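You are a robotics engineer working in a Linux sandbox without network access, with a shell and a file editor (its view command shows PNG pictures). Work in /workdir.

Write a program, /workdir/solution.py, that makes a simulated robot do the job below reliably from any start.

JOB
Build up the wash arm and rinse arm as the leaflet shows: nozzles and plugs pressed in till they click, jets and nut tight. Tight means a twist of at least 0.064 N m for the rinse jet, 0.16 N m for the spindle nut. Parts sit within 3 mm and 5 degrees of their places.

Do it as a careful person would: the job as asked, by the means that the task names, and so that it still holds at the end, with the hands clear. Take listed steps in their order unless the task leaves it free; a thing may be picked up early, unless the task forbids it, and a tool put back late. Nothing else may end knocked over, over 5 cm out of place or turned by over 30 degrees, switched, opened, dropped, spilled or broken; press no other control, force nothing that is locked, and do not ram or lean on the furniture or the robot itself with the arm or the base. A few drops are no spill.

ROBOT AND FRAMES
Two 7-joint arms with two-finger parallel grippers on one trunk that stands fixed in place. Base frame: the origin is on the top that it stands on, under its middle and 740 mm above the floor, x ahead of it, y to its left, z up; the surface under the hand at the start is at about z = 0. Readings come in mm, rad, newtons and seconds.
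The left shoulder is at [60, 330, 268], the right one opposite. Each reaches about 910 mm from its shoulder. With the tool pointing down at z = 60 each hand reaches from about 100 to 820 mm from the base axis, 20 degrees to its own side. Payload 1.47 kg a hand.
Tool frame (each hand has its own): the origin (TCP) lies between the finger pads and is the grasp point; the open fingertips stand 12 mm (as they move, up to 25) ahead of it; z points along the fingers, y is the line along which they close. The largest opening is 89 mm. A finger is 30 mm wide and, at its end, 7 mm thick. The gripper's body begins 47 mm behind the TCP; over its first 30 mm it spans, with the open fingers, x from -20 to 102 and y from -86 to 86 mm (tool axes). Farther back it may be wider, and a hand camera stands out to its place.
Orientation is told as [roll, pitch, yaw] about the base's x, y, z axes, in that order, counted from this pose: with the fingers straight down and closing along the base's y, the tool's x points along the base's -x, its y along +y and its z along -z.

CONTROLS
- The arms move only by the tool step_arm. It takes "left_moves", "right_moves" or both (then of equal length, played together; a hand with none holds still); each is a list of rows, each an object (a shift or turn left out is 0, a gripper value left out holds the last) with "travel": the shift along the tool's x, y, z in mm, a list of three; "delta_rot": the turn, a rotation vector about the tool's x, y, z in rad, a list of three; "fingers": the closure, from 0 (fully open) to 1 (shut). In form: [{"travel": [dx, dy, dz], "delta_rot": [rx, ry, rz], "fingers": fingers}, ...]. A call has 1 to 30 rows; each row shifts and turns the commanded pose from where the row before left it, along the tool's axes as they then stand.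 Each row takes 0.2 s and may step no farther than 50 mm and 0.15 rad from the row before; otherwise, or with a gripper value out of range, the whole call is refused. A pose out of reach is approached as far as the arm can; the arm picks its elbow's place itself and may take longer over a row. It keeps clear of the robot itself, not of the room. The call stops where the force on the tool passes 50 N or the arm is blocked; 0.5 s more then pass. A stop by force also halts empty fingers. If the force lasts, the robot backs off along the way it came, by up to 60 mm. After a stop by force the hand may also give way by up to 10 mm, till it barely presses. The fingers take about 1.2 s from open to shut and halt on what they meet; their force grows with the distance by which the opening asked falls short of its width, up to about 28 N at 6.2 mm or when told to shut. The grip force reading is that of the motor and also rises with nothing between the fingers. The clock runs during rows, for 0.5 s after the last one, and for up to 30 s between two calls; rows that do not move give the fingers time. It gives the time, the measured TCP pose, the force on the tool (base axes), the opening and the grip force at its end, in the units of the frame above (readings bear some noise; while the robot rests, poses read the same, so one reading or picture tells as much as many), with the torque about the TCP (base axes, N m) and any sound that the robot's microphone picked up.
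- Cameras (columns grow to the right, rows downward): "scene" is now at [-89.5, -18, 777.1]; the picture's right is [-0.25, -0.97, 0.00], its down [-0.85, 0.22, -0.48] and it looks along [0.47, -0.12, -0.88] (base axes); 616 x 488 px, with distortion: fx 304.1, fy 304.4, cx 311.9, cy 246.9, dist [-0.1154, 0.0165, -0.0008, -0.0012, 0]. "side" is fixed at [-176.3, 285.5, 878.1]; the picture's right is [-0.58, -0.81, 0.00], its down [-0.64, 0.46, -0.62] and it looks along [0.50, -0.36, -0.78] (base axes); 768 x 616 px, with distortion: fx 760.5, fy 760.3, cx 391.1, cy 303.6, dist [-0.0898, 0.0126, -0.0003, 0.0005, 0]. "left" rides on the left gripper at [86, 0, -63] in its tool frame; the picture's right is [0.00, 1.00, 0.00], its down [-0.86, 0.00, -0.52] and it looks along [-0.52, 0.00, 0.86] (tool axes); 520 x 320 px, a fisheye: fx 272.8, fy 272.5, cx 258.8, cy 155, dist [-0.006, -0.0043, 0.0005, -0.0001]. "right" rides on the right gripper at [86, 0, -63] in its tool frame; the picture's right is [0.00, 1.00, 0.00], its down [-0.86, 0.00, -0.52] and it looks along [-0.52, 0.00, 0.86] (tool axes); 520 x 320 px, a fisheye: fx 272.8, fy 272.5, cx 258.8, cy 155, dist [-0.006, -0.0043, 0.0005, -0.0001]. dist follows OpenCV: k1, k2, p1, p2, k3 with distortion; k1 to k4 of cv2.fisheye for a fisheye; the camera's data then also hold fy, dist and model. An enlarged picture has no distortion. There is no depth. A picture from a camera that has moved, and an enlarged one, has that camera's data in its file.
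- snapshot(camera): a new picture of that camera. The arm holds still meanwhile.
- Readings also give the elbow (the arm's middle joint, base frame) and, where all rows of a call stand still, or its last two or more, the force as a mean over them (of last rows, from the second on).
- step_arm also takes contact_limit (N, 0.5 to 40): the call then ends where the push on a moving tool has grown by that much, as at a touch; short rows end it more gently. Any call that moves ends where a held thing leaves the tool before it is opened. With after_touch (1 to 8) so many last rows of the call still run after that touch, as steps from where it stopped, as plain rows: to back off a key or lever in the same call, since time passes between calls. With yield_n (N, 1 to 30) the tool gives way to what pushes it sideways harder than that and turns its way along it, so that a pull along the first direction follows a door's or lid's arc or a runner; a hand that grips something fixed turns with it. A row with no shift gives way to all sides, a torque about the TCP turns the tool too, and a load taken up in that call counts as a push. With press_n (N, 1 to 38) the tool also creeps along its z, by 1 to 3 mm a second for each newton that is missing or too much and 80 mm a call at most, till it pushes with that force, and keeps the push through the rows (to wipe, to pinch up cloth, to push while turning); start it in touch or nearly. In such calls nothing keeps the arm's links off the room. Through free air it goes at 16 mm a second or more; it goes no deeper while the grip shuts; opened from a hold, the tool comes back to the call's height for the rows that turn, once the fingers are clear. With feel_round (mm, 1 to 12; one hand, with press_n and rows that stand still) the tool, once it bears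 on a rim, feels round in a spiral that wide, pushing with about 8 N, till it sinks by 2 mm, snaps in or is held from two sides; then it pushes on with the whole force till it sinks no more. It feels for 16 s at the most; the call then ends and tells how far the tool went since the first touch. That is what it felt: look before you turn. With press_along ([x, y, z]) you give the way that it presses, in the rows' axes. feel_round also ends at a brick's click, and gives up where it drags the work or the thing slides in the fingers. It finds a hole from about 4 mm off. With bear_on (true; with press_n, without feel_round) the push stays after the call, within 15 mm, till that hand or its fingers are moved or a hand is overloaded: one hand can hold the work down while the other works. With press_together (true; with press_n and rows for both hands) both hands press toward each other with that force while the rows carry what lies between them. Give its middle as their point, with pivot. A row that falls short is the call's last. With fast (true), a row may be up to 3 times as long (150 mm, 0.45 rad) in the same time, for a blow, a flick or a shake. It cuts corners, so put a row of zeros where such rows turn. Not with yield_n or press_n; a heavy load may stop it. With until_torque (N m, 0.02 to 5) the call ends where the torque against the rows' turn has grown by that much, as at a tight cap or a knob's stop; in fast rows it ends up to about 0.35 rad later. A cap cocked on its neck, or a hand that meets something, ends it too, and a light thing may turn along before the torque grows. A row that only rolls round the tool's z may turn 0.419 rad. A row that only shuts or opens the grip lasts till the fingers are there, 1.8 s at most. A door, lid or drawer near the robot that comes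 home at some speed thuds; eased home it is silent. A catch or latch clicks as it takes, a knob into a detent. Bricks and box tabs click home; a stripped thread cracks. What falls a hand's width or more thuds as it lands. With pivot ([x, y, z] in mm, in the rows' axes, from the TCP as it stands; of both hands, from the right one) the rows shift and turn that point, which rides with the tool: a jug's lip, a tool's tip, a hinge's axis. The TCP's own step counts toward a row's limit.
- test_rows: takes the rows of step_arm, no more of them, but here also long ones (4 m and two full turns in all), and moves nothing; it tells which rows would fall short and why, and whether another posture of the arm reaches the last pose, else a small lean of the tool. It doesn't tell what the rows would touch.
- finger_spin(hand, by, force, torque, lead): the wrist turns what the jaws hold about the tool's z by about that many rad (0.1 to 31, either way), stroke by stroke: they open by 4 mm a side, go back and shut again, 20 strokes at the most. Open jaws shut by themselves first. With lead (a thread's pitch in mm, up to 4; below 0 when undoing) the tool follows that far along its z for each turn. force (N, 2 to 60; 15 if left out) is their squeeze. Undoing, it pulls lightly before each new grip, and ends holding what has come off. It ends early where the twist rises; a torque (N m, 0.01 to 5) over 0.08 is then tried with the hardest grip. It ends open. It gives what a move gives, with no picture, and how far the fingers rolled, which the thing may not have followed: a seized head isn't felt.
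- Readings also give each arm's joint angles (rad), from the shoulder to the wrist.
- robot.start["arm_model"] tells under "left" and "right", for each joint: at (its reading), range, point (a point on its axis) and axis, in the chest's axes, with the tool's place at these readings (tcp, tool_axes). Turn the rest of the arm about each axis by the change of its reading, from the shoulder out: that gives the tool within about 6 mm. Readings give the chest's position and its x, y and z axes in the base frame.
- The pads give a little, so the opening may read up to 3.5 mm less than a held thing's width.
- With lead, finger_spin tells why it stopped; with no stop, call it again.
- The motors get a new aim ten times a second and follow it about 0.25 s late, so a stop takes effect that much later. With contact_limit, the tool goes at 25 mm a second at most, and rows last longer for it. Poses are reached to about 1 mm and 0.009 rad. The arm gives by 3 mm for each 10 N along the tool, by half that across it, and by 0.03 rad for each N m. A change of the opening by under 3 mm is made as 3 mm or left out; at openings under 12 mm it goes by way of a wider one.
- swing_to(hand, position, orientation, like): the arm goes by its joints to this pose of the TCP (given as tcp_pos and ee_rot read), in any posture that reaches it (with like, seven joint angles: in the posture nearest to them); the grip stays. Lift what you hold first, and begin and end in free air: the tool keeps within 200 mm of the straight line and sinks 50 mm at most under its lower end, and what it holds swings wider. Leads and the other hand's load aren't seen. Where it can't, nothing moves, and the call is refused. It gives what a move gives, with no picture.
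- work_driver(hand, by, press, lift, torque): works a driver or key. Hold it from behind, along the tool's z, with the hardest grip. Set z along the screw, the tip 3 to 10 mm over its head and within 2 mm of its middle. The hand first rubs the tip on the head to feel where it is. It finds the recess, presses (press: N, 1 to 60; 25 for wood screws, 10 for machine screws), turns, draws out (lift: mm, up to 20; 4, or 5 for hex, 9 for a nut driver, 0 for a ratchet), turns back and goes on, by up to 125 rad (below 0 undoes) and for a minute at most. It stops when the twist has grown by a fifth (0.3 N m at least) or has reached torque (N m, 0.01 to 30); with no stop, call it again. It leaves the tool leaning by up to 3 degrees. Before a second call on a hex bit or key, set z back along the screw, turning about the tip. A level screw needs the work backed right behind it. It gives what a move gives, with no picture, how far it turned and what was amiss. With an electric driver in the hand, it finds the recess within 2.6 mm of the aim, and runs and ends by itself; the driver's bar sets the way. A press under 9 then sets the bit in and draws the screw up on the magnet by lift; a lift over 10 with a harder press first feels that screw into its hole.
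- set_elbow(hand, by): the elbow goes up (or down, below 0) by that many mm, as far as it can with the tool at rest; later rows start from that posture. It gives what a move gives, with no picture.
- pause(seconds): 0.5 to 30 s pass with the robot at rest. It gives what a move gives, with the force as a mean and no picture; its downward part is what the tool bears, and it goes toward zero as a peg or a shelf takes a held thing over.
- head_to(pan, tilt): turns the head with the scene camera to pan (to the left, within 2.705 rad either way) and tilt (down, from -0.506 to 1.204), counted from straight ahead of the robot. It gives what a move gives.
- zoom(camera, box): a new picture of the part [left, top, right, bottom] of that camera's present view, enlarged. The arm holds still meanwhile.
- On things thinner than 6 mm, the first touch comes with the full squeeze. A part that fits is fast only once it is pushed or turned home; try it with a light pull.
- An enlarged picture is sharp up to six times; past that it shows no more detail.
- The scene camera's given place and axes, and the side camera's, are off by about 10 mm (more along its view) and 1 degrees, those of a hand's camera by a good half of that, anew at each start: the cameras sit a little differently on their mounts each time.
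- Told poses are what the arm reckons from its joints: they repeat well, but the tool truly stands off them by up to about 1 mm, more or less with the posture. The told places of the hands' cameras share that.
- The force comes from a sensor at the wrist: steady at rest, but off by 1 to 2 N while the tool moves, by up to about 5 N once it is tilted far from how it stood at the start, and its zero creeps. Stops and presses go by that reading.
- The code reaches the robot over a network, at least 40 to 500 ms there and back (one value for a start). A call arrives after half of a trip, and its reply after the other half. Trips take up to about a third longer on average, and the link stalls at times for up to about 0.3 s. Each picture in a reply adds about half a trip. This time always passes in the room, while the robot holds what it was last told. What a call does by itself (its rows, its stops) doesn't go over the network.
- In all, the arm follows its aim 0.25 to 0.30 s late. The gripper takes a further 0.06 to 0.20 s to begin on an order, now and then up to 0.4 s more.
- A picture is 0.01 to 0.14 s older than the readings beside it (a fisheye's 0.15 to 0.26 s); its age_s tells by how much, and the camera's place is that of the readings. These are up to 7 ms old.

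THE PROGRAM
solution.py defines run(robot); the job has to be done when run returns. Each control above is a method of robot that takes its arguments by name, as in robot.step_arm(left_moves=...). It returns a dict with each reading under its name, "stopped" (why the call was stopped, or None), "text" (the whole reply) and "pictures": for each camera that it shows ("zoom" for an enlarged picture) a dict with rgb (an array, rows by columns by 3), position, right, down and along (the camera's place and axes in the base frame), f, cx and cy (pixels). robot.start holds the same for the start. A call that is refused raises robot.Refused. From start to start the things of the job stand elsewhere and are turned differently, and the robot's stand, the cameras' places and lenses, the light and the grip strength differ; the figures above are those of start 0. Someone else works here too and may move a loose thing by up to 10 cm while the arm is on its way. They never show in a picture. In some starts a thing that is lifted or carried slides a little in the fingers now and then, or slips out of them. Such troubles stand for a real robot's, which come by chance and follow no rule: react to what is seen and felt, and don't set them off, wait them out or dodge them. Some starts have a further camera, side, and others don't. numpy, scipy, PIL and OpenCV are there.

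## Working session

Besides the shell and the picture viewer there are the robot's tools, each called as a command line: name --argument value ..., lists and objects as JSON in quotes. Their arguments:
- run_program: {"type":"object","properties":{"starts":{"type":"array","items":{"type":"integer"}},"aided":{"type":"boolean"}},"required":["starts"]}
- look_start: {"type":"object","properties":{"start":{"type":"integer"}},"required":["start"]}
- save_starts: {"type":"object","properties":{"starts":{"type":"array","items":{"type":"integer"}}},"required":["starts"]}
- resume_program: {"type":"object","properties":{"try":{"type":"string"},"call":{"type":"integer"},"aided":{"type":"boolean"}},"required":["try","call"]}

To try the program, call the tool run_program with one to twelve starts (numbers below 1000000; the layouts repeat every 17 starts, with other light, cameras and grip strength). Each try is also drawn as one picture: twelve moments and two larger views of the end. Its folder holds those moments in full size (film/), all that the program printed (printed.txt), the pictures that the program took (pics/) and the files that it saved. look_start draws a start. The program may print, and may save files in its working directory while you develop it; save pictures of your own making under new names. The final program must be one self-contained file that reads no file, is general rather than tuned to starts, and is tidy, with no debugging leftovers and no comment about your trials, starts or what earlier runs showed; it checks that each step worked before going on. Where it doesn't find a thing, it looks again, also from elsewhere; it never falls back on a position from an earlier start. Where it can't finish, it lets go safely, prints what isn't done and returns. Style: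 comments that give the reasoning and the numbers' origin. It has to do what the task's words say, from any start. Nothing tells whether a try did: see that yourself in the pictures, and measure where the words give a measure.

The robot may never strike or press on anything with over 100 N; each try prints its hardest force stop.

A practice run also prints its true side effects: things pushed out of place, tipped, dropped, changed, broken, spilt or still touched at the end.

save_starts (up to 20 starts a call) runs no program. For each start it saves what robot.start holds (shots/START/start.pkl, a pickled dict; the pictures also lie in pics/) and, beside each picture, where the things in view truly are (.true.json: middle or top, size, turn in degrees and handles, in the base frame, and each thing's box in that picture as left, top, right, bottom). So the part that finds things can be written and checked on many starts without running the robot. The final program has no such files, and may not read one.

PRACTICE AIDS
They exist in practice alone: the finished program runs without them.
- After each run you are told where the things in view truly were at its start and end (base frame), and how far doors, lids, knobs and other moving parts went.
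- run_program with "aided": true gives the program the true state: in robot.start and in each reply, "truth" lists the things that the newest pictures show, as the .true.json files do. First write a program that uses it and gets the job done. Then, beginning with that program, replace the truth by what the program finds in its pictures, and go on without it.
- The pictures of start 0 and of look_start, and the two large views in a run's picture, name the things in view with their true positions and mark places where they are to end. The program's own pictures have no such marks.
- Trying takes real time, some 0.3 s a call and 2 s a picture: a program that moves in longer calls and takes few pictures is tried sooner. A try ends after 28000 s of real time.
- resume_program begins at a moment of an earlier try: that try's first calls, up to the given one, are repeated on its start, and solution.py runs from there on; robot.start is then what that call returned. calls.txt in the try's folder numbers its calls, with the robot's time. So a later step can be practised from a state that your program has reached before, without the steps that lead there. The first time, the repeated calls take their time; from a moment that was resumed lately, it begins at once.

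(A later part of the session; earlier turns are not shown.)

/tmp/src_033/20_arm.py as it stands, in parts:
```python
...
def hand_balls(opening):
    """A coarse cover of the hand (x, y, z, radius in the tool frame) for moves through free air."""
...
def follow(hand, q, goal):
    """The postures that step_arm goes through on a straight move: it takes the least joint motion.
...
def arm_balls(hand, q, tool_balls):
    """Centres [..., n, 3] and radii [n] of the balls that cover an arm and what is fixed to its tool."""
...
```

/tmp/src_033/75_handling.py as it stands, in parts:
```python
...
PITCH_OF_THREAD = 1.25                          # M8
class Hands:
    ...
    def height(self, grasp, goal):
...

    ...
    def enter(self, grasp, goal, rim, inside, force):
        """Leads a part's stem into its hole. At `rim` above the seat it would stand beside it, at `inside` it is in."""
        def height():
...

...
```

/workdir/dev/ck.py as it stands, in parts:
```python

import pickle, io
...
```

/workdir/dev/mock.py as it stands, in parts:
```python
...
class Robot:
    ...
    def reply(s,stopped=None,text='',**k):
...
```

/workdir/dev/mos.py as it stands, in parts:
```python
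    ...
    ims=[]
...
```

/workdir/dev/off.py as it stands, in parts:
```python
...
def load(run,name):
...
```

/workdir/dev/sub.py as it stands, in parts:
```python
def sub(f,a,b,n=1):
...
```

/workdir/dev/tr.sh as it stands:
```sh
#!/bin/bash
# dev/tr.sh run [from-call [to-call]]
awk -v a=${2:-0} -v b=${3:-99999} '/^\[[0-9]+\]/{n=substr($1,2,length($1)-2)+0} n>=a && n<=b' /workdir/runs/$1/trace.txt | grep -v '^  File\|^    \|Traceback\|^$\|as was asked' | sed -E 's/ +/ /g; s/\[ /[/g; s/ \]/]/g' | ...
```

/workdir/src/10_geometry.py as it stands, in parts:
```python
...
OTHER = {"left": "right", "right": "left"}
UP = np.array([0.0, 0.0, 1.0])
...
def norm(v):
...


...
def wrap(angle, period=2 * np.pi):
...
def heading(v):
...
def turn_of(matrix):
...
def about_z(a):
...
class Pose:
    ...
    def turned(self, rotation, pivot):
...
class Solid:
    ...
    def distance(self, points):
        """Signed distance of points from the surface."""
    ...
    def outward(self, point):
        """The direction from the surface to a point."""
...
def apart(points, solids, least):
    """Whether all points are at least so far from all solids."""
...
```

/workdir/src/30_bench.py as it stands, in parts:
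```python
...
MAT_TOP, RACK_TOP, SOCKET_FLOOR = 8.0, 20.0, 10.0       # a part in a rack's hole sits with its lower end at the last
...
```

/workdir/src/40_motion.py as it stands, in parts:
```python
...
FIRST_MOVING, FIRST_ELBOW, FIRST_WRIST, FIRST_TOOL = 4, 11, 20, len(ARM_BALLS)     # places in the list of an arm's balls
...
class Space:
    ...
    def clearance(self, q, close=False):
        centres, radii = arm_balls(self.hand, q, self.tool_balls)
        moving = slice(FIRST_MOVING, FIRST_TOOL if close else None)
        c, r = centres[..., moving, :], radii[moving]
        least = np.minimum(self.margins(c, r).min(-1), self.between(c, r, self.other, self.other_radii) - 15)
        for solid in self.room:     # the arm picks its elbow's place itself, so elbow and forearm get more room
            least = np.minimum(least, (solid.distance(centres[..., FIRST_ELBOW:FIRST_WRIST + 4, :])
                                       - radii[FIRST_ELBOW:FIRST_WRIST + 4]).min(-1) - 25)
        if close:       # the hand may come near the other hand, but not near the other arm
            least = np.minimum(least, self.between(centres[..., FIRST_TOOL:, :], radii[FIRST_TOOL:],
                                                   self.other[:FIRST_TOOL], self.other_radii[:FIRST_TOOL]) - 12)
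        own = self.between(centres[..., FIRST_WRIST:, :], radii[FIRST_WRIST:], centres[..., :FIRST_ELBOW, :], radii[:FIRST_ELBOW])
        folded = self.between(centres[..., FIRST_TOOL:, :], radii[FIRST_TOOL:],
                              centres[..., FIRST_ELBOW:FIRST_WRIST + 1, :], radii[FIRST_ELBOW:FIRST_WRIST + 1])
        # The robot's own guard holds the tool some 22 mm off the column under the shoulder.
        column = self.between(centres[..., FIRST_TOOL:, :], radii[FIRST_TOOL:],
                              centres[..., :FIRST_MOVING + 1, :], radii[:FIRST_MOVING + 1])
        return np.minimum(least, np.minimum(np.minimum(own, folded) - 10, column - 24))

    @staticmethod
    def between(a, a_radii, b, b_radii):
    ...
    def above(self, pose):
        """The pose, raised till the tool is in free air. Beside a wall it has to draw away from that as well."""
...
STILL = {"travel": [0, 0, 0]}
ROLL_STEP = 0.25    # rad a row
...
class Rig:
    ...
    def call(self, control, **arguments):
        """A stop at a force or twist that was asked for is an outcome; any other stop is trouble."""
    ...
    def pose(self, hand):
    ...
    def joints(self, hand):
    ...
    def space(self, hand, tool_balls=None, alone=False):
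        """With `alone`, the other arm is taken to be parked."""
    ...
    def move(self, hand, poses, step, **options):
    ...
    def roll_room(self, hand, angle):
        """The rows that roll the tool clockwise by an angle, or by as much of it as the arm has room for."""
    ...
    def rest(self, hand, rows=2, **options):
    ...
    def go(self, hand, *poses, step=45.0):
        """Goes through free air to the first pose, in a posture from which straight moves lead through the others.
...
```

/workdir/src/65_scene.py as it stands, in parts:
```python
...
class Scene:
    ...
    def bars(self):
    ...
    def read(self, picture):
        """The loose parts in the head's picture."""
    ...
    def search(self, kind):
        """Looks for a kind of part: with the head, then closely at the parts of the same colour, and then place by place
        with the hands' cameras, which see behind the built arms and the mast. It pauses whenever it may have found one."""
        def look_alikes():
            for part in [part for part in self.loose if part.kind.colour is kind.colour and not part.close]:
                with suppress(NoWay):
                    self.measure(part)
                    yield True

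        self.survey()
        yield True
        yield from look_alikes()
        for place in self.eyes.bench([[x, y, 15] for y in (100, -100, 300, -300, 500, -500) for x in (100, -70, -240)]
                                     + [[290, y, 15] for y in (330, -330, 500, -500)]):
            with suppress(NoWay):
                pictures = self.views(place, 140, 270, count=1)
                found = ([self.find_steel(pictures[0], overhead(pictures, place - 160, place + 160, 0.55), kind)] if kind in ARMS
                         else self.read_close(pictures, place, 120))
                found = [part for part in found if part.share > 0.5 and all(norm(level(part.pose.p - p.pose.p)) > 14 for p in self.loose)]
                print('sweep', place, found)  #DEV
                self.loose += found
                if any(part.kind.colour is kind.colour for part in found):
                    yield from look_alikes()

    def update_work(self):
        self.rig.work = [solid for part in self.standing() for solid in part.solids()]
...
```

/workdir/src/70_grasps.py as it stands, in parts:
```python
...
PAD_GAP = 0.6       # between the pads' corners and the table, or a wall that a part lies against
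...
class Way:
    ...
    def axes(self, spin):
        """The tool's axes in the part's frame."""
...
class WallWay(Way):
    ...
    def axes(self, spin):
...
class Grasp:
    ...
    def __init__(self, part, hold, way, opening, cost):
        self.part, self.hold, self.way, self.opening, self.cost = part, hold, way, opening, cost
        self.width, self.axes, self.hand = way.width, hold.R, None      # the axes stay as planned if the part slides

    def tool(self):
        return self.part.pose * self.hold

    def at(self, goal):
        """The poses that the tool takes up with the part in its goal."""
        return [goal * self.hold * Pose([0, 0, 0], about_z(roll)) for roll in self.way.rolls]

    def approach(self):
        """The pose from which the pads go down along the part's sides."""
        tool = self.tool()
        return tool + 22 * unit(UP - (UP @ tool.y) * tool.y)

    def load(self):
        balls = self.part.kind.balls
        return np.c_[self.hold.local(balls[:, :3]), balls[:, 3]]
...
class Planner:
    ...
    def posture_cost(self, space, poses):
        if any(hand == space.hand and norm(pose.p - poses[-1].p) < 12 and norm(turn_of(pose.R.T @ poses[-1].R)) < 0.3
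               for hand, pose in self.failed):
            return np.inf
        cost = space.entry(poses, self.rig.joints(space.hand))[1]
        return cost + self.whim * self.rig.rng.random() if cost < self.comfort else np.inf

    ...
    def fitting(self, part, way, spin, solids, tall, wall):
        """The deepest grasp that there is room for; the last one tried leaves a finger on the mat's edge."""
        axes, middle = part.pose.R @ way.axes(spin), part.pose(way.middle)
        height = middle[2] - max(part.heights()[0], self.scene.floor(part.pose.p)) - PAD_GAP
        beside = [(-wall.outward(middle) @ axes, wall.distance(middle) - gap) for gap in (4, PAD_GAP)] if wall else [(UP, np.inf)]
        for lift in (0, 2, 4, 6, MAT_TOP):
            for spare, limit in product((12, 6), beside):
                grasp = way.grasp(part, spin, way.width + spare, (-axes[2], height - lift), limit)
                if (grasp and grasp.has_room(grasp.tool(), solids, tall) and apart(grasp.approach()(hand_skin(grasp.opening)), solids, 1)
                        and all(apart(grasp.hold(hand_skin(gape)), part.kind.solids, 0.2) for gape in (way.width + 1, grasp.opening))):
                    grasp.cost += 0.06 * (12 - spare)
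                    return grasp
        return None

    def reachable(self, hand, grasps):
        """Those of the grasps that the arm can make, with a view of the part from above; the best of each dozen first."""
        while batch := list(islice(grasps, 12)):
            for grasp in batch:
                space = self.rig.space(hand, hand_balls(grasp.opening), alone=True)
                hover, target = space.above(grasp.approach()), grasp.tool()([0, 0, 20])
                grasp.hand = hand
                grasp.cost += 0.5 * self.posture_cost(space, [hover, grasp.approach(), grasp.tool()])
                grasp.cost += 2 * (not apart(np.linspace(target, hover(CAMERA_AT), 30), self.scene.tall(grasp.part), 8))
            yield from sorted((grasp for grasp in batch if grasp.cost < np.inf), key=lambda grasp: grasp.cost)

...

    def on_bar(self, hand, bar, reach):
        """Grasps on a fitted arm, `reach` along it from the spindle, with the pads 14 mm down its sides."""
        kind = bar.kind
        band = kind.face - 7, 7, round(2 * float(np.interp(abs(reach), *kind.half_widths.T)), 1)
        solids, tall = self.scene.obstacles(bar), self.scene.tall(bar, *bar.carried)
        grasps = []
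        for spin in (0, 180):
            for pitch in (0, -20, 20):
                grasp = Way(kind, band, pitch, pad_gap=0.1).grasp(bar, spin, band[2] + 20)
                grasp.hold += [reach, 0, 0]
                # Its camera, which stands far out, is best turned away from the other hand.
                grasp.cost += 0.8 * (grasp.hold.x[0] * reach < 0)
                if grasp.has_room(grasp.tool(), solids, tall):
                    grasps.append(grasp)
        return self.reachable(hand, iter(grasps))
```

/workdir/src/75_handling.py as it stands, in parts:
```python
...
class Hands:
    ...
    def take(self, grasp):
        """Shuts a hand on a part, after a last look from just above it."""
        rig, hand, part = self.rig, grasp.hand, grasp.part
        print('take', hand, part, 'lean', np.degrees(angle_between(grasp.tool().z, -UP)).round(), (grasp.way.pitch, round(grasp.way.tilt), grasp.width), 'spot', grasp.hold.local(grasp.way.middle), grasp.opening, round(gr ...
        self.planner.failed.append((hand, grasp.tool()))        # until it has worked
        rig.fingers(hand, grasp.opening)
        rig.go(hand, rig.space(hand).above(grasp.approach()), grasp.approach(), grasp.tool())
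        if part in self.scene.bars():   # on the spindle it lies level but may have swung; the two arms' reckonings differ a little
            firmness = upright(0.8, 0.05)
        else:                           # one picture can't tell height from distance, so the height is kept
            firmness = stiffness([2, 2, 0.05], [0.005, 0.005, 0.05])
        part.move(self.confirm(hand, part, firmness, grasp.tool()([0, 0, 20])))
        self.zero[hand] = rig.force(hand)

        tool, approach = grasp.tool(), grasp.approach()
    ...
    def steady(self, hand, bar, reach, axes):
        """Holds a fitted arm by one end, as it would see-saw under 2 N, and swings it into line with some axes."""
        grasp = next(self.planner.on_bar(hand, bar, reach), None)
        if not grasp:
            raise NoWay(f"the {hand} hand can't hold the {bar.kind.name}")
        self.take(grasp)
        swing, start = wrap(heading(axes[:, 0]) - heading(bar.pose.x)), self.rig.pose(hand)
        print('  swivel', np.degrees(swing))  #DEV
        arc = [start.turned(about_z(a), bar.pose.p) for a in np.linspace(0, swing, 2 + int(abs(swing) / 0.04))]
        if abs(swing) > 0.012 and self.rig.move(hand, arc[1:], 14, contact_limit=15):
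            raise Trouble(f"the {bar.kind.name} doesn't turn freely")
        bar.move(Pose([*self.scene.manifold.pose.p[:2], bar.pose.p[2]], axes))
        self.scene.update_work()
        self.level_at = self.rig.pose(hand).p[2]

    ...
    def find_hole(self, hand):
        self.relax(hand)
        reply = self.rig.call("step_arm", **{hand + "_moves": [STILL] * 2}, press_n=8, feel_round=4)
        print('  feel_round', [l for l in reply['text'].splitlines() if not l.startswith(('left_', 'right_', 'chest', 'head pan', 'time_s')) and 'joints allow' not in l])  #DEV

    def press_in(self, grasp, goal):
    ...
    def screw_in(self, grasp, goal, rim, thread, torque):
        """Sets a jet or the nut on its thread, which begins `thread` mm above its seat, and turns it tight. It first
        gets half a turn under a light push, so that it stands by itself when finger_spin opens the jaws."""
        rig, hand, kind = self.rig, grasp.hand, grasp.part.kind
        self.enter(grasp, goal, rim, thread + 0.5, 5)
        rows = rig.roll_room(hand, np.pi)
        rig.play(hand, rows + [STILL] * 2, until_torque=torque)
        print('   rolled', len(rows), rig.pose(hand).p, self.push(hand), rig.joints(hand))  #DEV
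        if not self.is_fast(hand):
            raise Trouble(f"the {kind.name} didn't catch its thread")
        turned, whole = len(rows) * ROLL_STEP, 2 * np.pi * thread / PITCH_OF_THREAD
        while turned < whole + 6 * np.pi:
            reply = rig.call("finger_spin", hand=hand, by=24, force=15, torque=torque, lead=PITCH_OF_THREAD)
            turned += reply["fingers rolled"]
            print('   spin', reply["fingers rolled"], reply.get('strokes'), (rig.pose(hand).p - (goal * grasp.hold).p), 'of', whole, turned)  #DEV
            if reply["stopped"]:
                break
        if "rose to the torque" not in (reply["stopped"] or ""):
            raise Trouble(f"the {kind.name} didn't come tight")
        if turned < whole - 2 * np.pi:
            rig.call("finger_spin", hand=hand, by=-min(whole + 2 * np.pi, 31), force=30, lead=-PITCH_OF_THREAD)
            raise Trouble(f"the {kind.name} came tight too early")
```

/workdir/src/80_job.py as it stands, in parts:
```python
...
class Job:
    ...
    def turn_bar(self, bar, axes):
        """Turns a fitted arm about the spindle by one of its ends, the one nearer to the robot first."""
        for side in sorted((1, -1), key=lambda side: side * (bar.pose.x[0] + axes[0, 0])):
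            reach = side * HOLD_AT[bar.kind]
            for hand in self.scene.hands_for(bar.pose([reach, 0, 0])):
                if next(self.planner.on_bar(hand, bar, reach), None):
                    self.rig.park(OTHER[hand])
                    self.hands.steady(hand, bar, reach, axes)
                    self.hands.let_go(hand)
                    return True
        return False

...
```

```bash
cd /workdir && cat dev/off.py | head -80; cat src/20_arm.py | sed -n 1,147p
```

```text
# offline helpers: exec(open('/workdir/dev/off.py').read())
import glob,pickle,sys,time,json
sys.path.insert(0,'/workdir/dev')
from mos import mosaic
exec(''.join(open(f).read() for f in sorted(glob.glob('/workdir/src/*.py'))))
np.set_printoptions(precision=2,suppress=True,linewidth=170)
class Log:
    def __init__(s,run):
        s.dir=glob.glob(f'/workdir/runs/{run}')[0]; s.L=pickle.load(open(s.dir+'/log.pkl','rb'))
        s.files=sorted(glob.glob(s.dir+'/pics/*_zoom.png'),key=lambda f:int(f.split('/')[-1].split('_')[0]))[-len(s.L):]
        s.bench=Pose(*s.L[-1]['bench'])
    def __getitem__(s,i):
        e=s.L[i]; raw=cv2.imread(s.files[i])[...,::-1]
        p=Picture(cv2.GaussianBlur(raw.astype(np.float32),(0,0),0.9)/e['white'].astype(np.float32),Pose(*e['pose']),e['f'],e['centre'])
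        p.hidden=cv2.imdecode(e['hidden'],0); p.meta=e; p.index=i; return p
    def pano(s,k=1):
        i=[j for j,e in enumerate(s.L) if e['name']=='scene'][1+6*k:7+6*k]
        return overhead([s[j] for j in i],s.bench.p+[-280,-630,0],s.bench.p+[260,620,0],1.4)
def bgr(p,gain=1.0): return (p.rgb[...,::-1]*gain).clip(0,255).astype(np.uint8).copy()
def truth(start): return json.load(open(f'/workdir/shots/{start%17}/pics/000_scene.true.json'))['things']
class Stub: pass
def draw(p,parts,gain=1.3,im=None,text=True):
    im=bgr(p,gain) if im is None else im
    for a in parts:
        for f in a.kind.features:
            if f.facing and f.facing*(unit(p.pose.p-a.pose.p)@a.pose.z)<0.2: continue
            X,n=outline(p,f,a.pose,3)
            for u,v in p.project(X).round().astype(int):
                if 0<=u<im.shape[1] and 0<=v<im.shape[0]: im[v,u]=(255,0,255)
        u,v=p.project(a.pose.p).astype(int)
        if text: cv2.putText(im,f'{a.kind.name.split()[-1][:3]} {a.tilt():.0f} {a.share:.2f}',(u-25,v-int(min(a.kind.radius,25)*p.scale(a.pose.p))-2),0,0.4,(0,255,255),1)
    return im
def scene_of(L):
    e=Stub(); e.bench=L.bench; e.bounds=lambda:Eyes.bounds(e); S=Scene(None,e); S.fixtures=[x.moved(L.bench) for x in (*RACKS.values(), *RESTS, MAT, TABLE)]; return S
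exec(open('/workdir/dev/ck.py').read())
def load(run,name):
    return unpack(open(glob.glob(f'/workdir/runs/{run}/ck_{name}.pkl')[0],'rb').read(),None)
def why(job,part,ways):
    P=job.planner; G=list(P.grasps(part,ways)); print('geometric',len(G),[(g.way.pitch,round(g.way.tilt),round(np.degrees(angle_between(g.tool().z,-UP)))) for g in G][:14])
    for h in HANDS:
        for g in G[:6]:
            sp=job.rig.space(h,hand_balls(g.opening),alone=True); q=postures(h,g.tool()); n0=len(q)
            q=q[(np.abs(q[:, 0]) < 2.6) & (np.abs(q[:, 2]) < 2.4) & (q[:, 3] > 0.55)]
            c=sp.clearance(q,True) if len(q) else [-99]; hov=sp.above(g.approach())
            print(h,n0,len(q),'best clear %.0f'%np.max(c),q[np.argmax(c)] if len(q) else '', 'hover',hov.p-g.tool().p,'entry',sp.entry([hov,g.approach(),g.tool()],job.rig.joints(h))[1])

# ---------------------------------------------------------------- the arms' build

# Offsets from joint to joint, and on to the TCP, with all joints at 0: start["arm_model"] folded back
# to that posture. The joints turn about z and y by turns; the left arm mirrors the right one.
SHOULDER = {"left": np.array([60.0, 330.0, 268.0]), "right": np.array([60.0, -330.0, 268.0])}
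MIRROR = {"left": -1.0, "right": 1.0}
LINK = np.array([[0, 0, 0], [0, 0, 293], [52.5, 0, 0], [-77.5, 0, 342.5], [0, 0, 0], [-76, 0, 97], [0, 0, 149.8]])
JOINT_LOW = np.array([-3.054, -2.024, -3.054, -0.052, -3.054, -1.658, -3.054])
JOINT_HIGH = np.array([3.054, 2.059, 3.054, 3.159, 3.054, 3.106, 3.054])
JOINT_SPRINGS = np.array([2400.0, 1240, 530, 730, 430, 660, 1600])      # N m/rad, from how the joints' readings give under a push
TOOL_GIVE = np.diag([0.15, 0.15, 0.3])                                  # mm/N in the tool's axes, on top of the joints' give
HALF_TURN = np.diag([-1.0, -1.0, 1.0])

# Balls that cover the links as the head camera shows them: link, centre from that link's joint, radius.
ARM_BALLS = np.array([
    [0, 0, 0, -240, 62], [0, 0, 0, -180, 55], [0, 0, 0, -120, 52], [0, 0, 0, -60, 52], [0, 0, -35, 0, 54],
    [0, 0, 20, 0, 52], [1, 0, 85, 0, 52], [1, 0, 95, 60, 46], [1, 0, 80, 120, 48], [1, 0, 15, 135, 50],
    [1, 0, 0, 190, 48], [2, 0, 0, -55, 48], [2, 35, 5, -15, 54], [2, 52, -30, 0, 48], [3, 0, -80, 0, 56],
    [3, -40, -82, 40, 48], [3, -75, -65, 80, 46], [3, -77, -5, 80, 48], [3, -77, 0, 135, 46], [3, -77, 0, 185, 46],
    [4, 0, -5, -115, 46], [4, 0, -55, -85, 36], [4, 0, -65, -40, 34], [4, 0, -55, 0, 42], [5, 0, 0, 0, 46],
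    [5, -40, 0, 0, 46], [5, -76, 0, -20, 46], [5, -76, 0, 25, 44], [5, -76, 0, 70, 42]])

FULL_OPENING = 88.7
FINGER_HALF = 15.0      # half a finger's width
CAMERA_AT = np.array([86.0, 0.0, -63.0])
CAMERA_AXES = np.array([[0, -0.856, -0.517], [1, 0, 0], [0, -0.517, 0.856]])


def tip_depth(opening):
    """How far the fingertips stand ahead of the TCP, measured by touching the table."""
    return float(np.interp(opening, [30, 40, 55, 70, 80, 88.7], [25.0, 24.2, 22.1, 19.0, 15.9, 12.2]))


def finger_solids(opening):
    """Pad, back plate and knuckle of each finger in the tool frame, as the other hand's camera shows them."""
    tip, y = tip_depth(opening), opening / 2
    return [Solid([-wide, side * (y + inner), tip - back], [wide, side * (y + outer), tip - front])
            for side in (1, -1)
            for wide, inner, outer, front, back in ((FINGER_HALF, 0, 7, 0, 42), (11, 7, 12, 5, 42), (15, 0, 26, 40, 75),
                                                    (8, 26, 43, 48, 100))]


# The gripper's body, the box on its back, the camera and its bracket.
BODY_SOLIDS = [Solid([-22, -50, -80], [30, 50, -47]), Solid([-30, -50, -115], [34, 50, -80]), cylinder(44, -160, -115),
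               Solid([-58, -22, -122], [-30, 22, -79]), Solid([72, -15, -100], [111, 15, -63]),
               Solid([30, -8, -128], [84, 8, -86])]


@lru_cache
def hand_skin(opening):
    """Points all over the hand. All but the fingers' ends are given 3 mm more: they are less well known,
    and swing farther when the tool leans a little."""
    fingers = finger_solids(opening)
    return np.concatenate([s.skin(4) if i % 4 < 2 else s.grown(3).skin(7) for i, s in enumerate(fingers)]
                          + [s.grown(3).skin(9) for s in BODY_SOLIDS])


def hand_balls(opening):
    """A coarse cover of the hand (x, y, z, radius in the tool frame) for moves through free air."""
    tip, y = tip_depth(opening), opening / 2
    balls = [[0, 0, -125, 48], [-42, 0, -100, 30], [92, 0, -81, 27], [55, 0, -107, 22]]
    for side in (1, -1):
        balls += [[3, side * 20, -75, 40], [0, side * (y + 4), tip - 12, 20], [0, side * (y + 10), tip - 42, 24],
                  [0, side * (y + 26), tip - 72, 28]]
    return np.array(balls, float)


def chain(hand, q):
    """The axes of the seven links, and the places of the seven joints and the TCP, for postures q[..., 7]."""
    q = np.asarray(q, float)
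    axes, places = [], [np.broadcast_to(SHOULDER[hand], q.shape[:-1] + (3,))]
    for i in range(7):
        step = about_y(q[..., i]) if i % 2 else about_z(MIRROR[hand] * q[..., i])
        axes.append(axes[-1] @ step if i else step)
        places.append(places[-1] + axes[-1] @ LINK[i])
    return np.stack(axes, -3), np.stack(places, -2)


def tool_pose(hand, q):
    axes, places = chain(hand, q)
    return Pose(places[7], axes[6] @ HALF_TURN)


def jacobian(hand, q):
    axes, places = chain(hand, q)
    a = np.stack([axes[..., i, :, 1] if i % 2 else MIRROR[hand] * axes[..., i, :, 2] for i in range(7)], -2)
    shift = np.cross(a, places[..., 7:, :] - places[..., :7, :]) / 1000
    return np.swapaxes(np.concatenate([shift, a], -1), -1, -2)


def joint_room(q):
    return np.minimum(q - JOINT_LOW, JOINT_HIGH - q).min(-1)


def postures(hand, pose, count=120):
    """The postures that reach a tool pose. With the last joint stepped through its range the wrist's place
    is known; its distance from the shoulder gives the elbow's angle, and the other joints follow."""
    m = MIRROR[hand]
    q7 = np.linspace(JOINT_LOW[6], JOINT_HIGH[6], count)
    R6 = pose.R @ HALF_TURN @ about_z(-m * q7)
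    wrist = pose.p - R6 @ (LINK[5] + LINK[6]) - SHOULDER[hand]
    upper, fore = LINK[1] + LINK[2], LINK[3]
    a, b = norm(upper), norm(fore)
    found = []
    with np.errstate(invalid="ignore", divide="ignore"):
        q4 = (np.arctan2(upper[0], upper[2]) - np.arctan2(fore[0], fore[2])
              + np.arccos((norm(wrist) ** 2 - a * a - b * b) / (2 * a * b)))
        e = about_y(-q4) @ upper + fore
        g = np.einsum("nji,nj->ni", R6, wrist)
        first = np.arcsin(-g[:, 1] / e[:, 0])
        for q5 in (first, wrap(np.pi - first)):
            q6 = wrap(np.arctan2(e[:, 0] * np.cos(q5), e[:, 2]) - np.arctan2(g[:, 0], g[:, 2]))
            R3 = R6 @ about_y(-q6) @ about_z(-q5) @ about_y(-q4)
            for s in (1, -1):
                q1 = np.arctan2(s * R3[:, 1, 2], s * R3[:, 0, 2])
                q3 = np.arctan2(s * R3[:, 2, 1], -s * R3[:, 2, 0])
                q2 = s * np.arccos(R3[:, 2, 2].clip(-1, 1))
                found.append(np.stack([m * q1, q2, m * q3, q4, m * q5, q6, q7], 1))
        q = np.concatenate(found)
        return q[joint_room(q) > 0.12]


def follow(hand, q, goal):
    """The postures that step_arm goes through on a straight move: it takes the least joint motion.
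    None where the move would run into a joint's end or out of reach."""
    start = tool_pose(hand, q)
    shift, twist = goal.p - start.p, turn_of(goal.R @ start.R.T)
    steps = 1 + int(max(norm(shift) / 15, norm(twist) / 0.06))
    path = [np.array(q, float)]
    for share in np.r_[np.arange(1, steps + 1) / steps, 1]:
        now, J = tool_pose(hand, path[-1]), jacobian(hand, path[-1])
        error = np.r_[(start.p + share * shift - now.p) / 1000, turn_of(turn(share * twist) @ start.R @ now.R.T)]
        path.append(path[-1] + J.T @ np.linalg.solve(J @ J.T + 1e-5 * np.eye(6), error))
    path = np.array(path)
    smooth = np.abs(np.diff(path, axis=0)).max() < 0.25 and norm(tool_pose(hand, path[-1]).p - goal.p) < 1
    return path if smooth and joint_room(path).min() > min(0.06, joint_room(path[0]) - 0.005) else None


def arm_balls(hand, q, tool_balls):
    """Centres [..., n, 3] and radii [n] of the balls that cover an arm and what is fixed to its tool."""
    axes, places = chain(hand, q)
    link = ARM_BALLS[:, 0]
    arm = places[..., link, :] + (axes[..., link, :, :] @ (ARM_BALLS[:, 1:4] * [1, MIRROR[hand], 1])[..., None])[..., 0]
    tool = places[..., 7:, :] + tool_balls[:, :3] @ np.swapaxes(axes[..., 6, :, :] @ HALF_TURN, -1, -2)
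    return np.concatenate([arm, tool], -2), np.r_[ARM_BALLS[:, 4], tool_balls[:, 3]]
```

```bash
cd /workdir && W=230 dev/tr.sh 033_start52 745 765; echo; W=230 dev/tr.sh 033_start57 1147 1173
```

```text
[748] inspect [170.36 373.72 18.4] [nozzle[171.4 373.9 18.3] t90 a-64 s0.94]
[752] take right nozzle[171.4 373.9 18.3] t90 a-64 s0.94 lean 56.0 (34, 0, 20.8) spot [-6. -0. 21.] 32.8 3.36
[757] refit nozzle[171.4 373.9 18.3] t90 a-64 s0.94 by [-0.18 0.2 0.] [-0.04 -0.02 -0.18] 0.99 pic 109
[763] TROUBLE wash nozzle at -100 mm Trouble('the right arm falls short of the wash nozzle') None

[1147] refit rinse[369.1 -49.4 116.] t0 a0 s0.79 by [-0.35 0.22 -1.17] [0.39 0.59 -0.1] 0.73 pic 151
[1147] ===== rinse jet at +70 mm t 1695 real 3170 cpu 66 None
[1159] inspect [180. -286.32 11.] [jet[179.6 -285.6 14.2] t0 a-0 s0.78]
[1165] take left jet[179.6 -285.6 14.2] t0 a-0 s0.78 lean 0.0 (0, 0, 21) spot [0. 0. 22.5] 33 2.61
[1169] refit jet[179.6 -285.6 14.2] t0 a-0 s0.78 by [0.61 -0.8 -0.] [-0.01 -0. -0.09] 0.83 pic 154
[1172] TROUBLE rinse jet at +70 mm Trouble('the left arm falls short of the rinse jet') None
```

```bash
cd /workdir && python3 - <<'E'
exec(open('/workdir/dev/off.py').read())
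say=print
for run,a,b,h in (('033_start52',755,764,'right'),('033_start57',1167,1173,'left')):
    M=pickle.load(open(f'runs/{run}/moves.pkl','rb'))
    for m in M:
        if a<=m[0]<=b and 'left_tcp_pos' in m[3]:
            s=m[3]; q=np.array(s[h+'_joint angles']); o=OTHER[h]
            c,r=arm_balls(h,q,hand_balls(s[h+'_gripper_width'])); oc,orr=arm_balls(o,np.array(s[o+'_joint angles']),hand_balls(s[o+'_gripper_width']))
            D=norm(c[:,None]-oc[None])-r[:,None]-orr[None]
            i,j=np.unravel_index(D[4:].argmin(),D[4:].shape)
            print(m[0],m[1],s[h+'_tcp_pos'],q,'min',round(D[4:].min(),1),'ball',i+4,'other',j,'tool-min',D[FIRST_TOOL:].min().round(1), 'arm-min',D[4:FIRST_TOOL].min().round(1),len(m[2].get(h+'_moves',[])),m[3]['stopped'])
    print(s[o+'_joint angles'])
E
```

```text
755 swing_to [177.7, 360.6, 97.2] [ 0.74  0.83  0.73  1.71  1.24  0.22 -2.09] min 23.5 ball 40 other 1 tool-min 23.5 arm-min 105.1 0 None
756 step_arm [177.7, 360.7, 97.5] [ 0.75  0.83  0.73  1.71  1.24  0.22 -2.08] min 21.7 ball 40 other 2 tool-min 21.7 arm-min 104.1 1 None
758 step_arm [177.5, 361.3, 69.7] [ 0.74  0.91  0.76  1.68  1.27  0.19 -2.17] min 16.7 ball 40 other 1 tool-min 16.7 arm-min 105.6 9 None
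759 step_arm [177.5, 361.2, 69.8] [ 0.74  0.91  0.76  1.68  1.27  0.19 -2.17] min 17.1 ball 40 other 1 tool-min 17.1 arm-min 105.5 3 None
760 step_arm [177.5, 361.2, 69.8] [ 0.74  0.91  0.76  1.68  1.27  0.19 -2.17] min 16.8 ball 40 other 1 tool-min 16.8 arm-min 105.6 3 None
761 step_arm [177.5, 361.2, 69.8] [ 0.74  0.91  0.76  1.68  1.27  0.19 -2.17] min 16.8 ball 40 other 1 tool-min 16.8 arm-min 105.6 3 None
762 step_arm [177.5, 361.2, 69.8] [ 0.74  0.91  0.76  1.68  1.27  0.19 -2.17] min 16.8 ball 40 other 1 tool-min 16.8 arm-min 105.6 3 None
763 step_arm [177.5, 361.2, 69.8] [ 0.74  0.91  0.76  1.68  1.27  0.19 -2.17] min 16.8 ball 40 other 1 tool-min 16.8 arm-min 105.6 16 None
764 step_arm [177.5, 361.2, 69.8] [ 0.74  0.91  0.76  1.68  1.27  0.19 -2.17] min 16.7 ball 40 other 1 tool-min 16.7 arm-min 105.6 0 None
[0.517, -0.236, -0.475, 1.682, 0.016, 1.602, -1.986]
1167 step_arm [179.4, -286.0, 98.4] [ 1.2   0.68  0.24  1.48 -0.17  1.   -0.42] min 18.2 ball 36 other 2 tool-min 18.2 arm-min 29.9 17 None
1168 step_arm [179.5, -285.0, 98.5] [ 1.2   0.67  0.24  1.49 -0.17  1.   -0.42] min 19.1 ball 36 other 2 tool-min 19.1 arm-min 31.0 1 None
1170 step_arm [180.0, -287.1, 58.6] [ 1.2   0.74  0.23  1.5  -0.19  0.93 -0.41] min 17.1 ball 36 other 1 tool-min 17.1 arm-min 28.7 8 None
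1171 step_arm [180.1, -286.0, 58.6] [ 1.2   0.73  0.23  1.51 -0.19  0.92 -0.41] min 16.5 ball 36 other 1 tool-min 16.5 arm-min 28.5 2 None
1172 step_arm [179.9, -286.2, 45.8] [ 1.2   0.76  0.23  1.51 -0.2   0.9  -0.4 ] min 15.8 ball 36 other 1 tool-min 15.8 arm-min 28.6 13 None
1173 step_arm [179.9, -285.8, 65.5] [ 1.2   0.72  0.23  1.5  -0.19  0.93 -0.41] min 19.2 ball 36 other 1 tool-min 19.2 arm-min 30.5 5 None
[0.536, -0.246, -0.49, 1.747, 0.005, 1.552, -2.503]
```

```bash
cd /workdir && grep -n TROUBLE runs/033_start51/trace.txt | cut -c1-200; W=200 dev/tr.sh 033_start51 900 1130 | grep -v "bear\|lower" | head -90; ls runs/033_start51/ck_t*
```

```text
29:[147] TROUBLE thrust washer Dropped('stopped in row 7 (left hand): the held thing left the tool; the commanded pose is now the measured one') None
89:[324] TROUBLE wash nozzle at +60 mm Trouble("the fingers didn't shut on the wash nozzle") None
184:[559] TROUBLE wash nozzle at +140 mm Dropped('stopped (left hand): the held thing left the tool; the commanded pose is now the measured one') None
341:[980] TROUBLE wash nozzle at -140 mm Trouble('no wash nozzle is to be had') None
353:[1011] TROUBLE wash nozzle at -140 mm NoWay('the left arm has no room for a straight move') None
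365:[1045] TROUBLE wash nozzle at -140 mm NoWay('the left arm has no room for a straight move') None
[901] sweep [469.26 -200.12 15.] []
[904] sweep [299.26 -200.02 15.] []
[907] sweep [129.26 -199.93 15.] []
[912] sweep [469.49 199.88 15.] []
[915] sweep [299.49 199.98 15.] []
[918] sweep [129.49 200.07 15.] []
[923] sweep [469.14 -400.12 15.] []
[926] sweep [299.14 -400.02 15.] []
[932] sweep [129.14 -399.93 15.] []
[940] sweep [469.61 399.88 15.] []
[944] sweep [299.61 399.98 15.] []
[947] sweep [129.61 400.07 15.] []
[952] sweep [469.03 -600.12 15.] []
[955] sweep [299.03 -600.02 15.] []
[958] sweep [129.03 -599.93 15.] []
[963] sweep [659.51 229.77 15.] []
[967] sweep [659.12 -430.23 15.] []
[974] sweep [659.61 399.77 15.] []
[980] sweep [659.03 -600.23 15.] []
[980] TROUBLE wash nozzle at -140 mm Trouble('no wash nozzle is to be had') None
[990] refit manifold[368.6 -99.9 0.] t0 a0 s0.84? by [-0.33 0.28 0.] [-0.01 0. -0.05] 0.8 pic -1
[990] swing wash[368.4 -99.7 69.] t0 a91 s0.88 -0.26730249332922307 0.899241563219185
[990] survey manifold[368.4 -99.7 0.] t0 a0 s0.84? [rinse[175.7 -151.4 10.] t1 a92 s0.76?, spacer[232.2 -115.7 16.] t0 a0 s0.93?, top[292.6 -522.9 4.] t0 a-0 s0.93?, nut[492.9 -347.1 26.7] t0 a15 s0.8
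[996] refit manifold[368.4 -99.7 0.] t0 a0 s0.84 by [0.02 -0.1 -0.] [0.01 0.02 0.18] 0.82 pic 168
[1002] on seat? [-1.54 -2.29 -0.86] nozzle[369.5 -242. 80.9] t2 a105 s0.16? 0.0 pic 170
[1004] blocker of nozzle[388. 73.6 30.4] t90 a-72 s0.00? : None
[1004] take left wash[368.4 -99.8 69.] t0 a91 s0.88 lean 20.0 (-20, 0, 35.7) spot [-177.27 0. -41.84] 55.7 1.74
[1007] refit wash[368.4 -99.8 69.] t0 a91 s0.88 by [-0.92 1.85 -0.] [-0.01 -0. -0.14] 0.88 pic 172
[1009] touched False False 0.03 [0.05 -0.23 0.03]
[1011] grip 35.2 35.7 27.4 [0.44 0.22 0.24]
[1011] swivel 34.51299067256763
[1011] TROUBLE wash nozzle at -140 mm NoWay('the left arm has no room for a straight move') None
[1022] refit manifold[368.4 -99.8 0.] t0 a0 s0.84? by [-0.18 0.18 0.] [-0.01 0. -0.04] 0.79 pic -1
[1022] swing wash[367.4 -97.8 69.] t0 a91 s0.88 -0.6504595446040051 0.9043998428533812
[1022] survey manifold[368.3 -99.7 0.] t0 a0 s0.84? [rinse[175.6 -151.2 10.2] t1 a92 s0.75?, spacer[232.2 -115.7 16.] t0 a0 s0.93?, top[292.5 -522.9 4.] t0 a-0 s0.92?, nut[492.8 -347.2 26.7] t0 a15 s0
[1028] refit manifold[368.3 -99.7 0.] t0 a0 s0.84 by [0.46 -0.06 0.] [0.03 -0.01 0.1] 0.88 pic 179
[1034] on seat? [-1.98 2.61 -1.27] nozzle[366.4 -235.3 80.5] t1 a92 s0.12? 0.0 pic 181
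[1036] blocker of nozzle[388. 73.6 30.4] t90 a-72 s0.00? : None
[1036] take left wash[367.6 -97.9 69.] t0 a90 s0.88 lean 0.0 (0, 0, 35.7) spot [-178. 0. 18.04] 55.7 2.19
[1039] refit wash[367.6 -97.9 69.] t0 a90 s0.88 by [-0.53 0.11 -0.] [-0.01 -0. 0.61] 0.82 pic 183
[1043] touched False False -0.39 [-0.02 -0.5 -0.39]
[1045] grip 36.1 35.7 27.1 [0.31 0.49 0.44]
[1045] swivel 33.76684388673826
[1045] TROUBLE wash nozzle at -140 mm NoWay('the left arm has no room for a straight move') None
[1057] refit manifold[368.5 -99.7 0.] t0 a0 s0.84? by [-0.31 0.09 0.] [-0.01 0. -0.05] 0.79 pic -1
[1057] swing wash[366.9 -97.7 69.] t0 a91 s0.88 -0.5182172791794377 0.901162648008832
[1057] survey manifold[368.4 -99.7 0.] t0 a0 s0.84? [rinse[175.6 -151.3 10.1] t1 a92 s0.75?, top[292.6 -523. 4.] t0 a-0 s0.92?, spacer[232.2 -115.8 16.] t0 a0 s0.92?, nut[492.8 -347.1 26.7] t0 a15 s0.
[1063] refit manifold[368.4 -99.7 0.] t0 a0 s0.84 by [0.65 -0.27 0.] [0.05 -0.01 0.05] 0.85 pic 190
[1069] on seat? [2.72 2.7 2.28] nozzle[372.2 -235.2 84.] t3 a81 s0.17? 0.0 pic 192
[1070] blocker of nozzle[388. 73.6 30.4] t90 a-72 s0.00? : None
[1070] take left wash[367.3 -97.9 69.] t0 a91 s0.88 lean 20.0 (20, 0, 35.7) spot [-157.27 0. 79.92] 55.7 1.88
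[1073] refit wash[367.3 -97.9 69.] t0 a91 s0.88 by [0.21 0.12 -0.] [-0.02 -0. 0.17] 0.81 pic 194
[1075] touched False False 0.33 [0.27 0.28 0.33]
[1077] grip 36.7 35.7 27.7 [0.06 0.59 0.62]
[1077] swivel 34.20966794692264
[1087] inspect [388. 73.63 30.4] [nozzle[386. 78.5 29.5] t87 a145 s0.96]
[1087] take left nozzle[386. 78.5 29.5] t87 a145 s0.96 lean 53.0 (34, 0, 20.8) spot [-6.5 -0. 22.] 32.8 3.2
[1094] refit nozzle[386. 78.5 29.5] t87 a145 s0.96 by [0.66 0.44 -0.] [-0.01 -0.01 0.04] 0.95 pic 197
[1097] touched True True -1.16 [0.44 -0.46 -0.96]
[1099] grip 20.5 20.8 27.7 [1.12 1.5 2.06]
[1101] put down at [469.37 -10.12 23.75]
[1104] in hand [-0.12 0.28 -0.32] [-0.03 1.26 0.02] 0.87 w 20.5 pic 198
[1113] refit nozzle[469.4 -10.1 23.8] t0 a-60 s0.96 by [-0.86 2.31 -0.01] [0.01 -0.05 2.12] 0.91 pic 199
[1116] take right nozzle[468.5 -7.8 23.7] t0 a-58 s0.96 lean 0.0 (0, 0, 20.8) spot [0. 0. 22.5] 32.8 1.65
[1120] refit nozzle[468.5 -7.8 23.7] t0 a-58 s0.96 by [-0.55 -0.56 0.] [-0.09 0.03 -0.06] 0.88 pic 200
[1122] touched False False 0.35 [-0.16 -0.06 0.35]
[1124] grip 20.9 20.8 28.1 [-0.53 -0.5 1.52]
[1126] take left wash[368.7 -99.8 69.] t0 a125 s0.88 lean 0.0 (0, 0, 35.7) spot [-178. 0. 18.04] 55.7 2.23
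runs/033_start51/ck_t1011.pkl
runs/033_start51/ck_t1045.pkl
runs/033_start51/ck_t147.pkl
runs/033_start51/ck_t324.pkl
runs/033_start51/ck_t559.pkl
runs/033_start51/ck_t980.pkl
```

```bash
cd /workdir && python3 - <<'E'
exec(open('/workdir/dev/off.py').read())
say=print
job=load('033_start51','t1011'); rig=job.rig; sc=job.scene
bar=sc.bars()[0]; h='left'; print(bar, rig.joints(h), rig.pose(h).p, rig.joints('right'))
start=rig.pose(h); sp=rig.space(h); q=rig.joints(h)
for a in np.linspace(0,0.6,16)[1:]:
    path=follow(h,q,start.turned(about_z(a),bar.pose.p))
    if path is None: print('no follow',a); break
    q=path[-1]; print(round(a,2),q,sp.clearance(q,True).round(1))
E
W=260 dev/tr.sh 033_start51 870 900 | head -30
```

```text
wash[367.5 -97.9  69. ] t0 a91 s0.88 [ 0.37  0.16  0.43  2.27 -0.35  1.02  2.63] [364.6  82.7  90.3] [ 0.48 -0.24 -0.45  1.75  0.02  1.55  1.62]
0.04 [ 0.38  0.15  0.44  2.28 -0.34  1.02  2.66] 69.6
0.08 [ 0.38  0.14  0.44  2.29 -0.32  1.03  2.7 ] 69.6
0.12 [ 0.39  0.14  0.45  2.3  -0.29  1.03  2.73] 69.7
0.16 [ 0.39  0.13  0.45  2.3  -0.27  1.04  2.77] 69.7
0.2 [ 0.4   0.12  0.45  2.31 -0.25  1.04  2.8 ] 69.8
0.24 [ 0.4   0.12  0.46  2.32 -0.23  1.05  2.84] 69.9
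0.28 [ 0.41  0.11  0.46  2.32 -0.21  1.05  2.87] 69.9
0.32 [ 0.41  0.11  0.47  2.33 -0.19  1.05  2.91] 70.0
0.36 [ 0.42  0.1   0.47  2.33 -0.17  1.06  2.95] 70.1
0.4 [ 0.42  0.1   0.47  2.34 -0.15  1.06  2.98] 70.2
no follow 0.44
[870] ===== wash nozzle at -140 mm t 1345 real 2164 cpu 61 None
[880] refit manifold[368.9 -100.1 0.] t0 a0 s0.84 by [-0.67 0.54 0.] [-0.01 0. -0.01] 0.79 pic -1
[880] swing wash[368.6 -99.9 69.] t0 a90 s0.88 0.9614513863537868 0.8968589512497566
[880] survey manifold[368.6 -99.9 0.] t0 a0 s0.84 [rinse[175.6 -151.3 10.2] t1 a92 s0.74?, spacer[232.2 -115.7 16.] t0 a0 s0.93?, top[292.6 -522.9 4.] t0 a-0 s0.93?, nut[492.8 -347.1 26.7] t0 a15 s0.87?, jet[409.3 -387.9 19.] t180 a-180 s0.81?, jet[270.3 -388.
[884] sweep [469.37 -0.12 15.] [nozzle[388. 73.6 30.4] t90 a-72 s0.66?]
[891] sweep [299.37 -0.02 15.] []
[896] sweep [129.37 0.07 15.] [nut[88. 41.4 17.8] t90 a-26 s0.60?]
```

```bash
cd /workdir && cp -r src /tmp/src_037 && cat dev/sub.py && python3 - <<'E'
exec(open('/workdir/dev/sub.py').read())
sub('40','''        # The robot's own guard holds the tool some 22 mm off the column under the shoulder.
        column = self.between(centres[..., FIRST_TOOL:, :], radii[FIRST_TOOL:],
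                              centres[..., :FIRST_MOVING + 1, :], radii[:FIRST_MOVING + 1])
        return np.minimum(least, np.minimum(np.minimum(own, folded) - 10, column - 24))
''','''        # The robot's own guard holds the tool some 22 mm off the columns under the shoulders.
        columns = [self.between(centres[..., FIRST_TOOL:, :], radii[FIRST_TOOL:], c[..., :FIRST_MOVING + 1, :], r[:FIRST_MOVING + 1])
                   for c, r in ((centres, radii), (self.other, self.other_radii))]
        return np.minimum(least, np.minimum(np.minimum(own, folded) - 10, np.minimum(*columns) - 24))
''')
sub('65','''                if any(part.kind.colour is kind.colour for part in found):
                    yield from look_alikes()
''','''                if any(part.kind.colour is kind.colour for part in found):
                    yield True
                    yield from look_alikes()
''')
sub('70','''        self.width, self.axes, self.hand = way.width, hold.R, None      # the axes stay as planned if the part slides

    def tool(self):
        return self.part.pose * self.hold
''','''        self.width, self.axes, self.hand = way.width, hold.R, None      # the axes stay as planned if the part slides
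        self.swing_to = None        # the heading that a fitted arm is to be given with this grasp

    def tool(self):
        return self.part.pose * self.hold

    def arc(self, tool, step):
        """The poses through which the tool swings a fitted arm about the spindle, at most `step` rad apart."""
        swing = 0 if self.swing_to is None else wrap(self.swing_to - heading(self.part.pose.x))
        count = int(np.ceil(abs(swing) / step)) * (abs(swing) > 0.012)
        return [tool.turned(about_z(a), self.part.pose.p) for a in np.linspace(0, swing, count + 1)[1:]]

    def course(self):
        """The poses that the tool goes through from just above the part."""
        return [self.approach(), self.tool(), *self.arc(self.tool(), 0.2)]
''')
sub('70','''        if any(hand == space.hand and norm(pose.p - poses[-1].p) < 12 and norm(turn_of(pose.R.T @ poses[-1].R)) < 0.3
               for hand, pose in self.failed):
''','''        if any(hand == space.hand and norm(old.p - pose.p) < 12 and norm(turn_of(old.R.T @ pose.R)) < 0.3
               for hand, old in self.failed for pose in poses):
''')
sub('70','''self.posture_cost(space, [hover, grasp.approach(), grasp.tool()])''','''self.posture_cost(space, [hover, *grasp.course()])''')
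sub('70','''    def on_bar(self, hand, bar, reach):
        """Grasps on a fitted arm, `reach` along it from the spindle, with the pads 14 mm down its sides."""
''','''    def on_bar(self, hand, bar, reach, axes):
        """The best grasp with which a fitted arm can be swung into line with some axes, or None. It is `reach` along
        the arm from the spindle, with the pads 14 mm down its sides."""
''')
sub('70','''                grasp.hold += [reach, 0, 0]
''','''                grasp.hold, grasp.swing_to = grasp.hold + [reach, 0, 0], heading(axes[:, 0])
''')
sub('70','''        return self.reachable(hand, iter(grasps))''','''        return next(self.reachable(hand, iter(grasps)), None)''')
sub('70','''        beside = [(-wall.outward(middle) @ axes, wall.distance(middle) - gap) for gap in (4, PAD_GAP)] if wall else [(UP, np.inf)]
        for lift in (0, 2, 4, 6, MAT_TOP):
            for spare, limit in product((12, 6), beside):
                grasp = way.grasp(part, spin, way.width + spare, (-axes[2], height - lift), limit)
''','''        beside = [[(-wall.outward(middle) @ axes, wall.distance(middle) - gap)] for gap in (4, PAD_GAP)] if wall else [[]]
        for lift in (0, 2, 4, 6, MAT_TOP):
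            for spare, limits in product((12, 6), beside):
                grasp = way.grasp(part, spin, way.width + spare, (-axes[2], height - lift), *limits)
''')
sub('75','''rig.go(hand, rig.space(hand).above(grasp.approach()), grasp.approach(), grasp.tool())''','''rig.go(hand, rig.space(hand).above(grasp.approach()), *grasp.course())''')
sub('75','''        grasp = next(self.planner.on_bar(hand, bar, reach), None)
''','''        grasp = self.planner.on_bar(hand, bar, reach, axes)
''')
sub('75','''        swing, start = wrap(heading(axes[:, 0]) - heading(bar.pose.x)), self.rig.pose(hand)
        print('  swivel', np.degrees(swing))  #DEV
        arc = [start.turned(about_z(a), bar.pose.p) for a in np.linspace(0, swing, 2 + int(abs(swing) / 0.04))]
        if abs(swing) > 0.012 and self.rig.move(hand, arc[1:], 14, contact_limit=15):
''','''        print('  swivel', np.degrees(wrap(grasp.swing_to - heading(bar.pose.x))))  #DEV
        if self.rig.move(hand, grasp.arc(self.rig.pose(hand), 0.04), 14, contact_limit=15):
''')
sub('80','''                if next(self.planner.on_bar(hand, bar, reach), None):
''','''                if self.planner.on_bar(hand, bar, reach, axes):
''')
sub('75','''        self.enter(grasp, goal, rim, thread + 0.5, 5)
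        rows = rig.roll_room(hand, np.pi)
''','''        self.enter(grasp, goal, rim, thread + 0.5, 5)
        # All of the thread, and what is left of it where the part was begun before; in radians.
        whole, left = 2 * np.pi / PITCH_OF_THREAD * np.array([thread, min(self.height(grasp, goal), thread)])
        rows = rig.roll_room(hand, np.pi)
''')
sub('75','''        turned, whole = len(rows) * ROLL_STEP, 2 * np.pi * thread / PITCH_OF_THREAD
''','''        turned = len(rows) * ROLL_STEP
''')
sub('75',"""'of', whole, turned)  #DEV""","""'of', left, turned)  #DEV""")
sub('75','''        if turned < whole - 2 * np.pi:
''','''        if turned < left - 2 * np.pi:
''')
sub('75','''        reply = self.rig.call("step_arm", **{hand + "_moves": [STILL] * 2}, press_n=8, feel_round=4)
        print('  feel_round', [l for l in reply['text'].splitlines() if not l.startswith(('left_', 'right_', 'chest', 'head pan', 'time_s')) and 'joints allow' not in l])  #DEV
''','''        self.rig.rest(hand, press_n=8, feel_round=4)
        print('  feel_round', [l for l in self.rig.state['text'].splitlines() if not l.startswith(('left_', 'right_', 'chest', 'head pan', 'time_s')) and 'joints allow' not in l])  #DEV
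''')
E
grep -h -B3 "   rolled" runs/033_*/trace.txt | grep -v "^--" | grep "bear" | head -0; python3 - <<'E'
import re,glob
# height at the start of screwing, per part
for f in sorted(glob.glob('/workdir/runs/033_*/trace.txt')):
    L=open(f).read().split('\n'); out=[]
    for i,l in enumerate(L):
        if '   rolled' in l:
            j=max(k for k in range(i) if '  lower' in L[k])
            lo=re.findall(r'\[\s*([-\d.]+)\s+([-\d.]+)\s+([-\d.]+)\s*\]',L[j])[0][2]
            out.append(lo)
    print(f[-22:-10],out)
E
```

```text
def sub(f,a,b,n=1):
    f='/workdir/src/'+f if not f.startswith('/') else f
    import glob; f=glob.glob(f+'*')[0] if not f.endswith('.py') else f
    s=open(f).read(); assert s.count(a)>=1,(f,a[:60]); assert n==0 or s.count(a)==1,('many',f,a[:60]); open(f,'w').write(s.replace(a,b))
/033_start51 ['3.6', '3.21', '2.5', '9.68', '13.51']
/033_start52 ['8.34', '6.44', '4.85', '11.33', '10.11']
/033_start53 []
/033_start54 ['3.8', '3.6', '4.11', '5.59', '8.41']
/033_start56 ['3.99', '4.2', '4.1', '7.38', '14.01']
/033_start57 ['5.', '3.8', '2.5', '3.4', '3.3', '7.39', '7.31']
/033_start59 ['4.', '3.11', '3.6', '4.68', '8.11']
/033_start60 ['6.', '4.1', '3.2', '12.18', '7.71']
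/033_start61 ['3.39', '4.3', '4.01', '9.88', '7.01']
/033_start62 ['4.', '6.6', '3.3', '7.87', '11.31']
/033_start64 ['3.5', '3.7', '3.2', '9.82', '10.91']
/033_start65 ['3.89', '5.51', '4.11', '6.78', '10.71']
```

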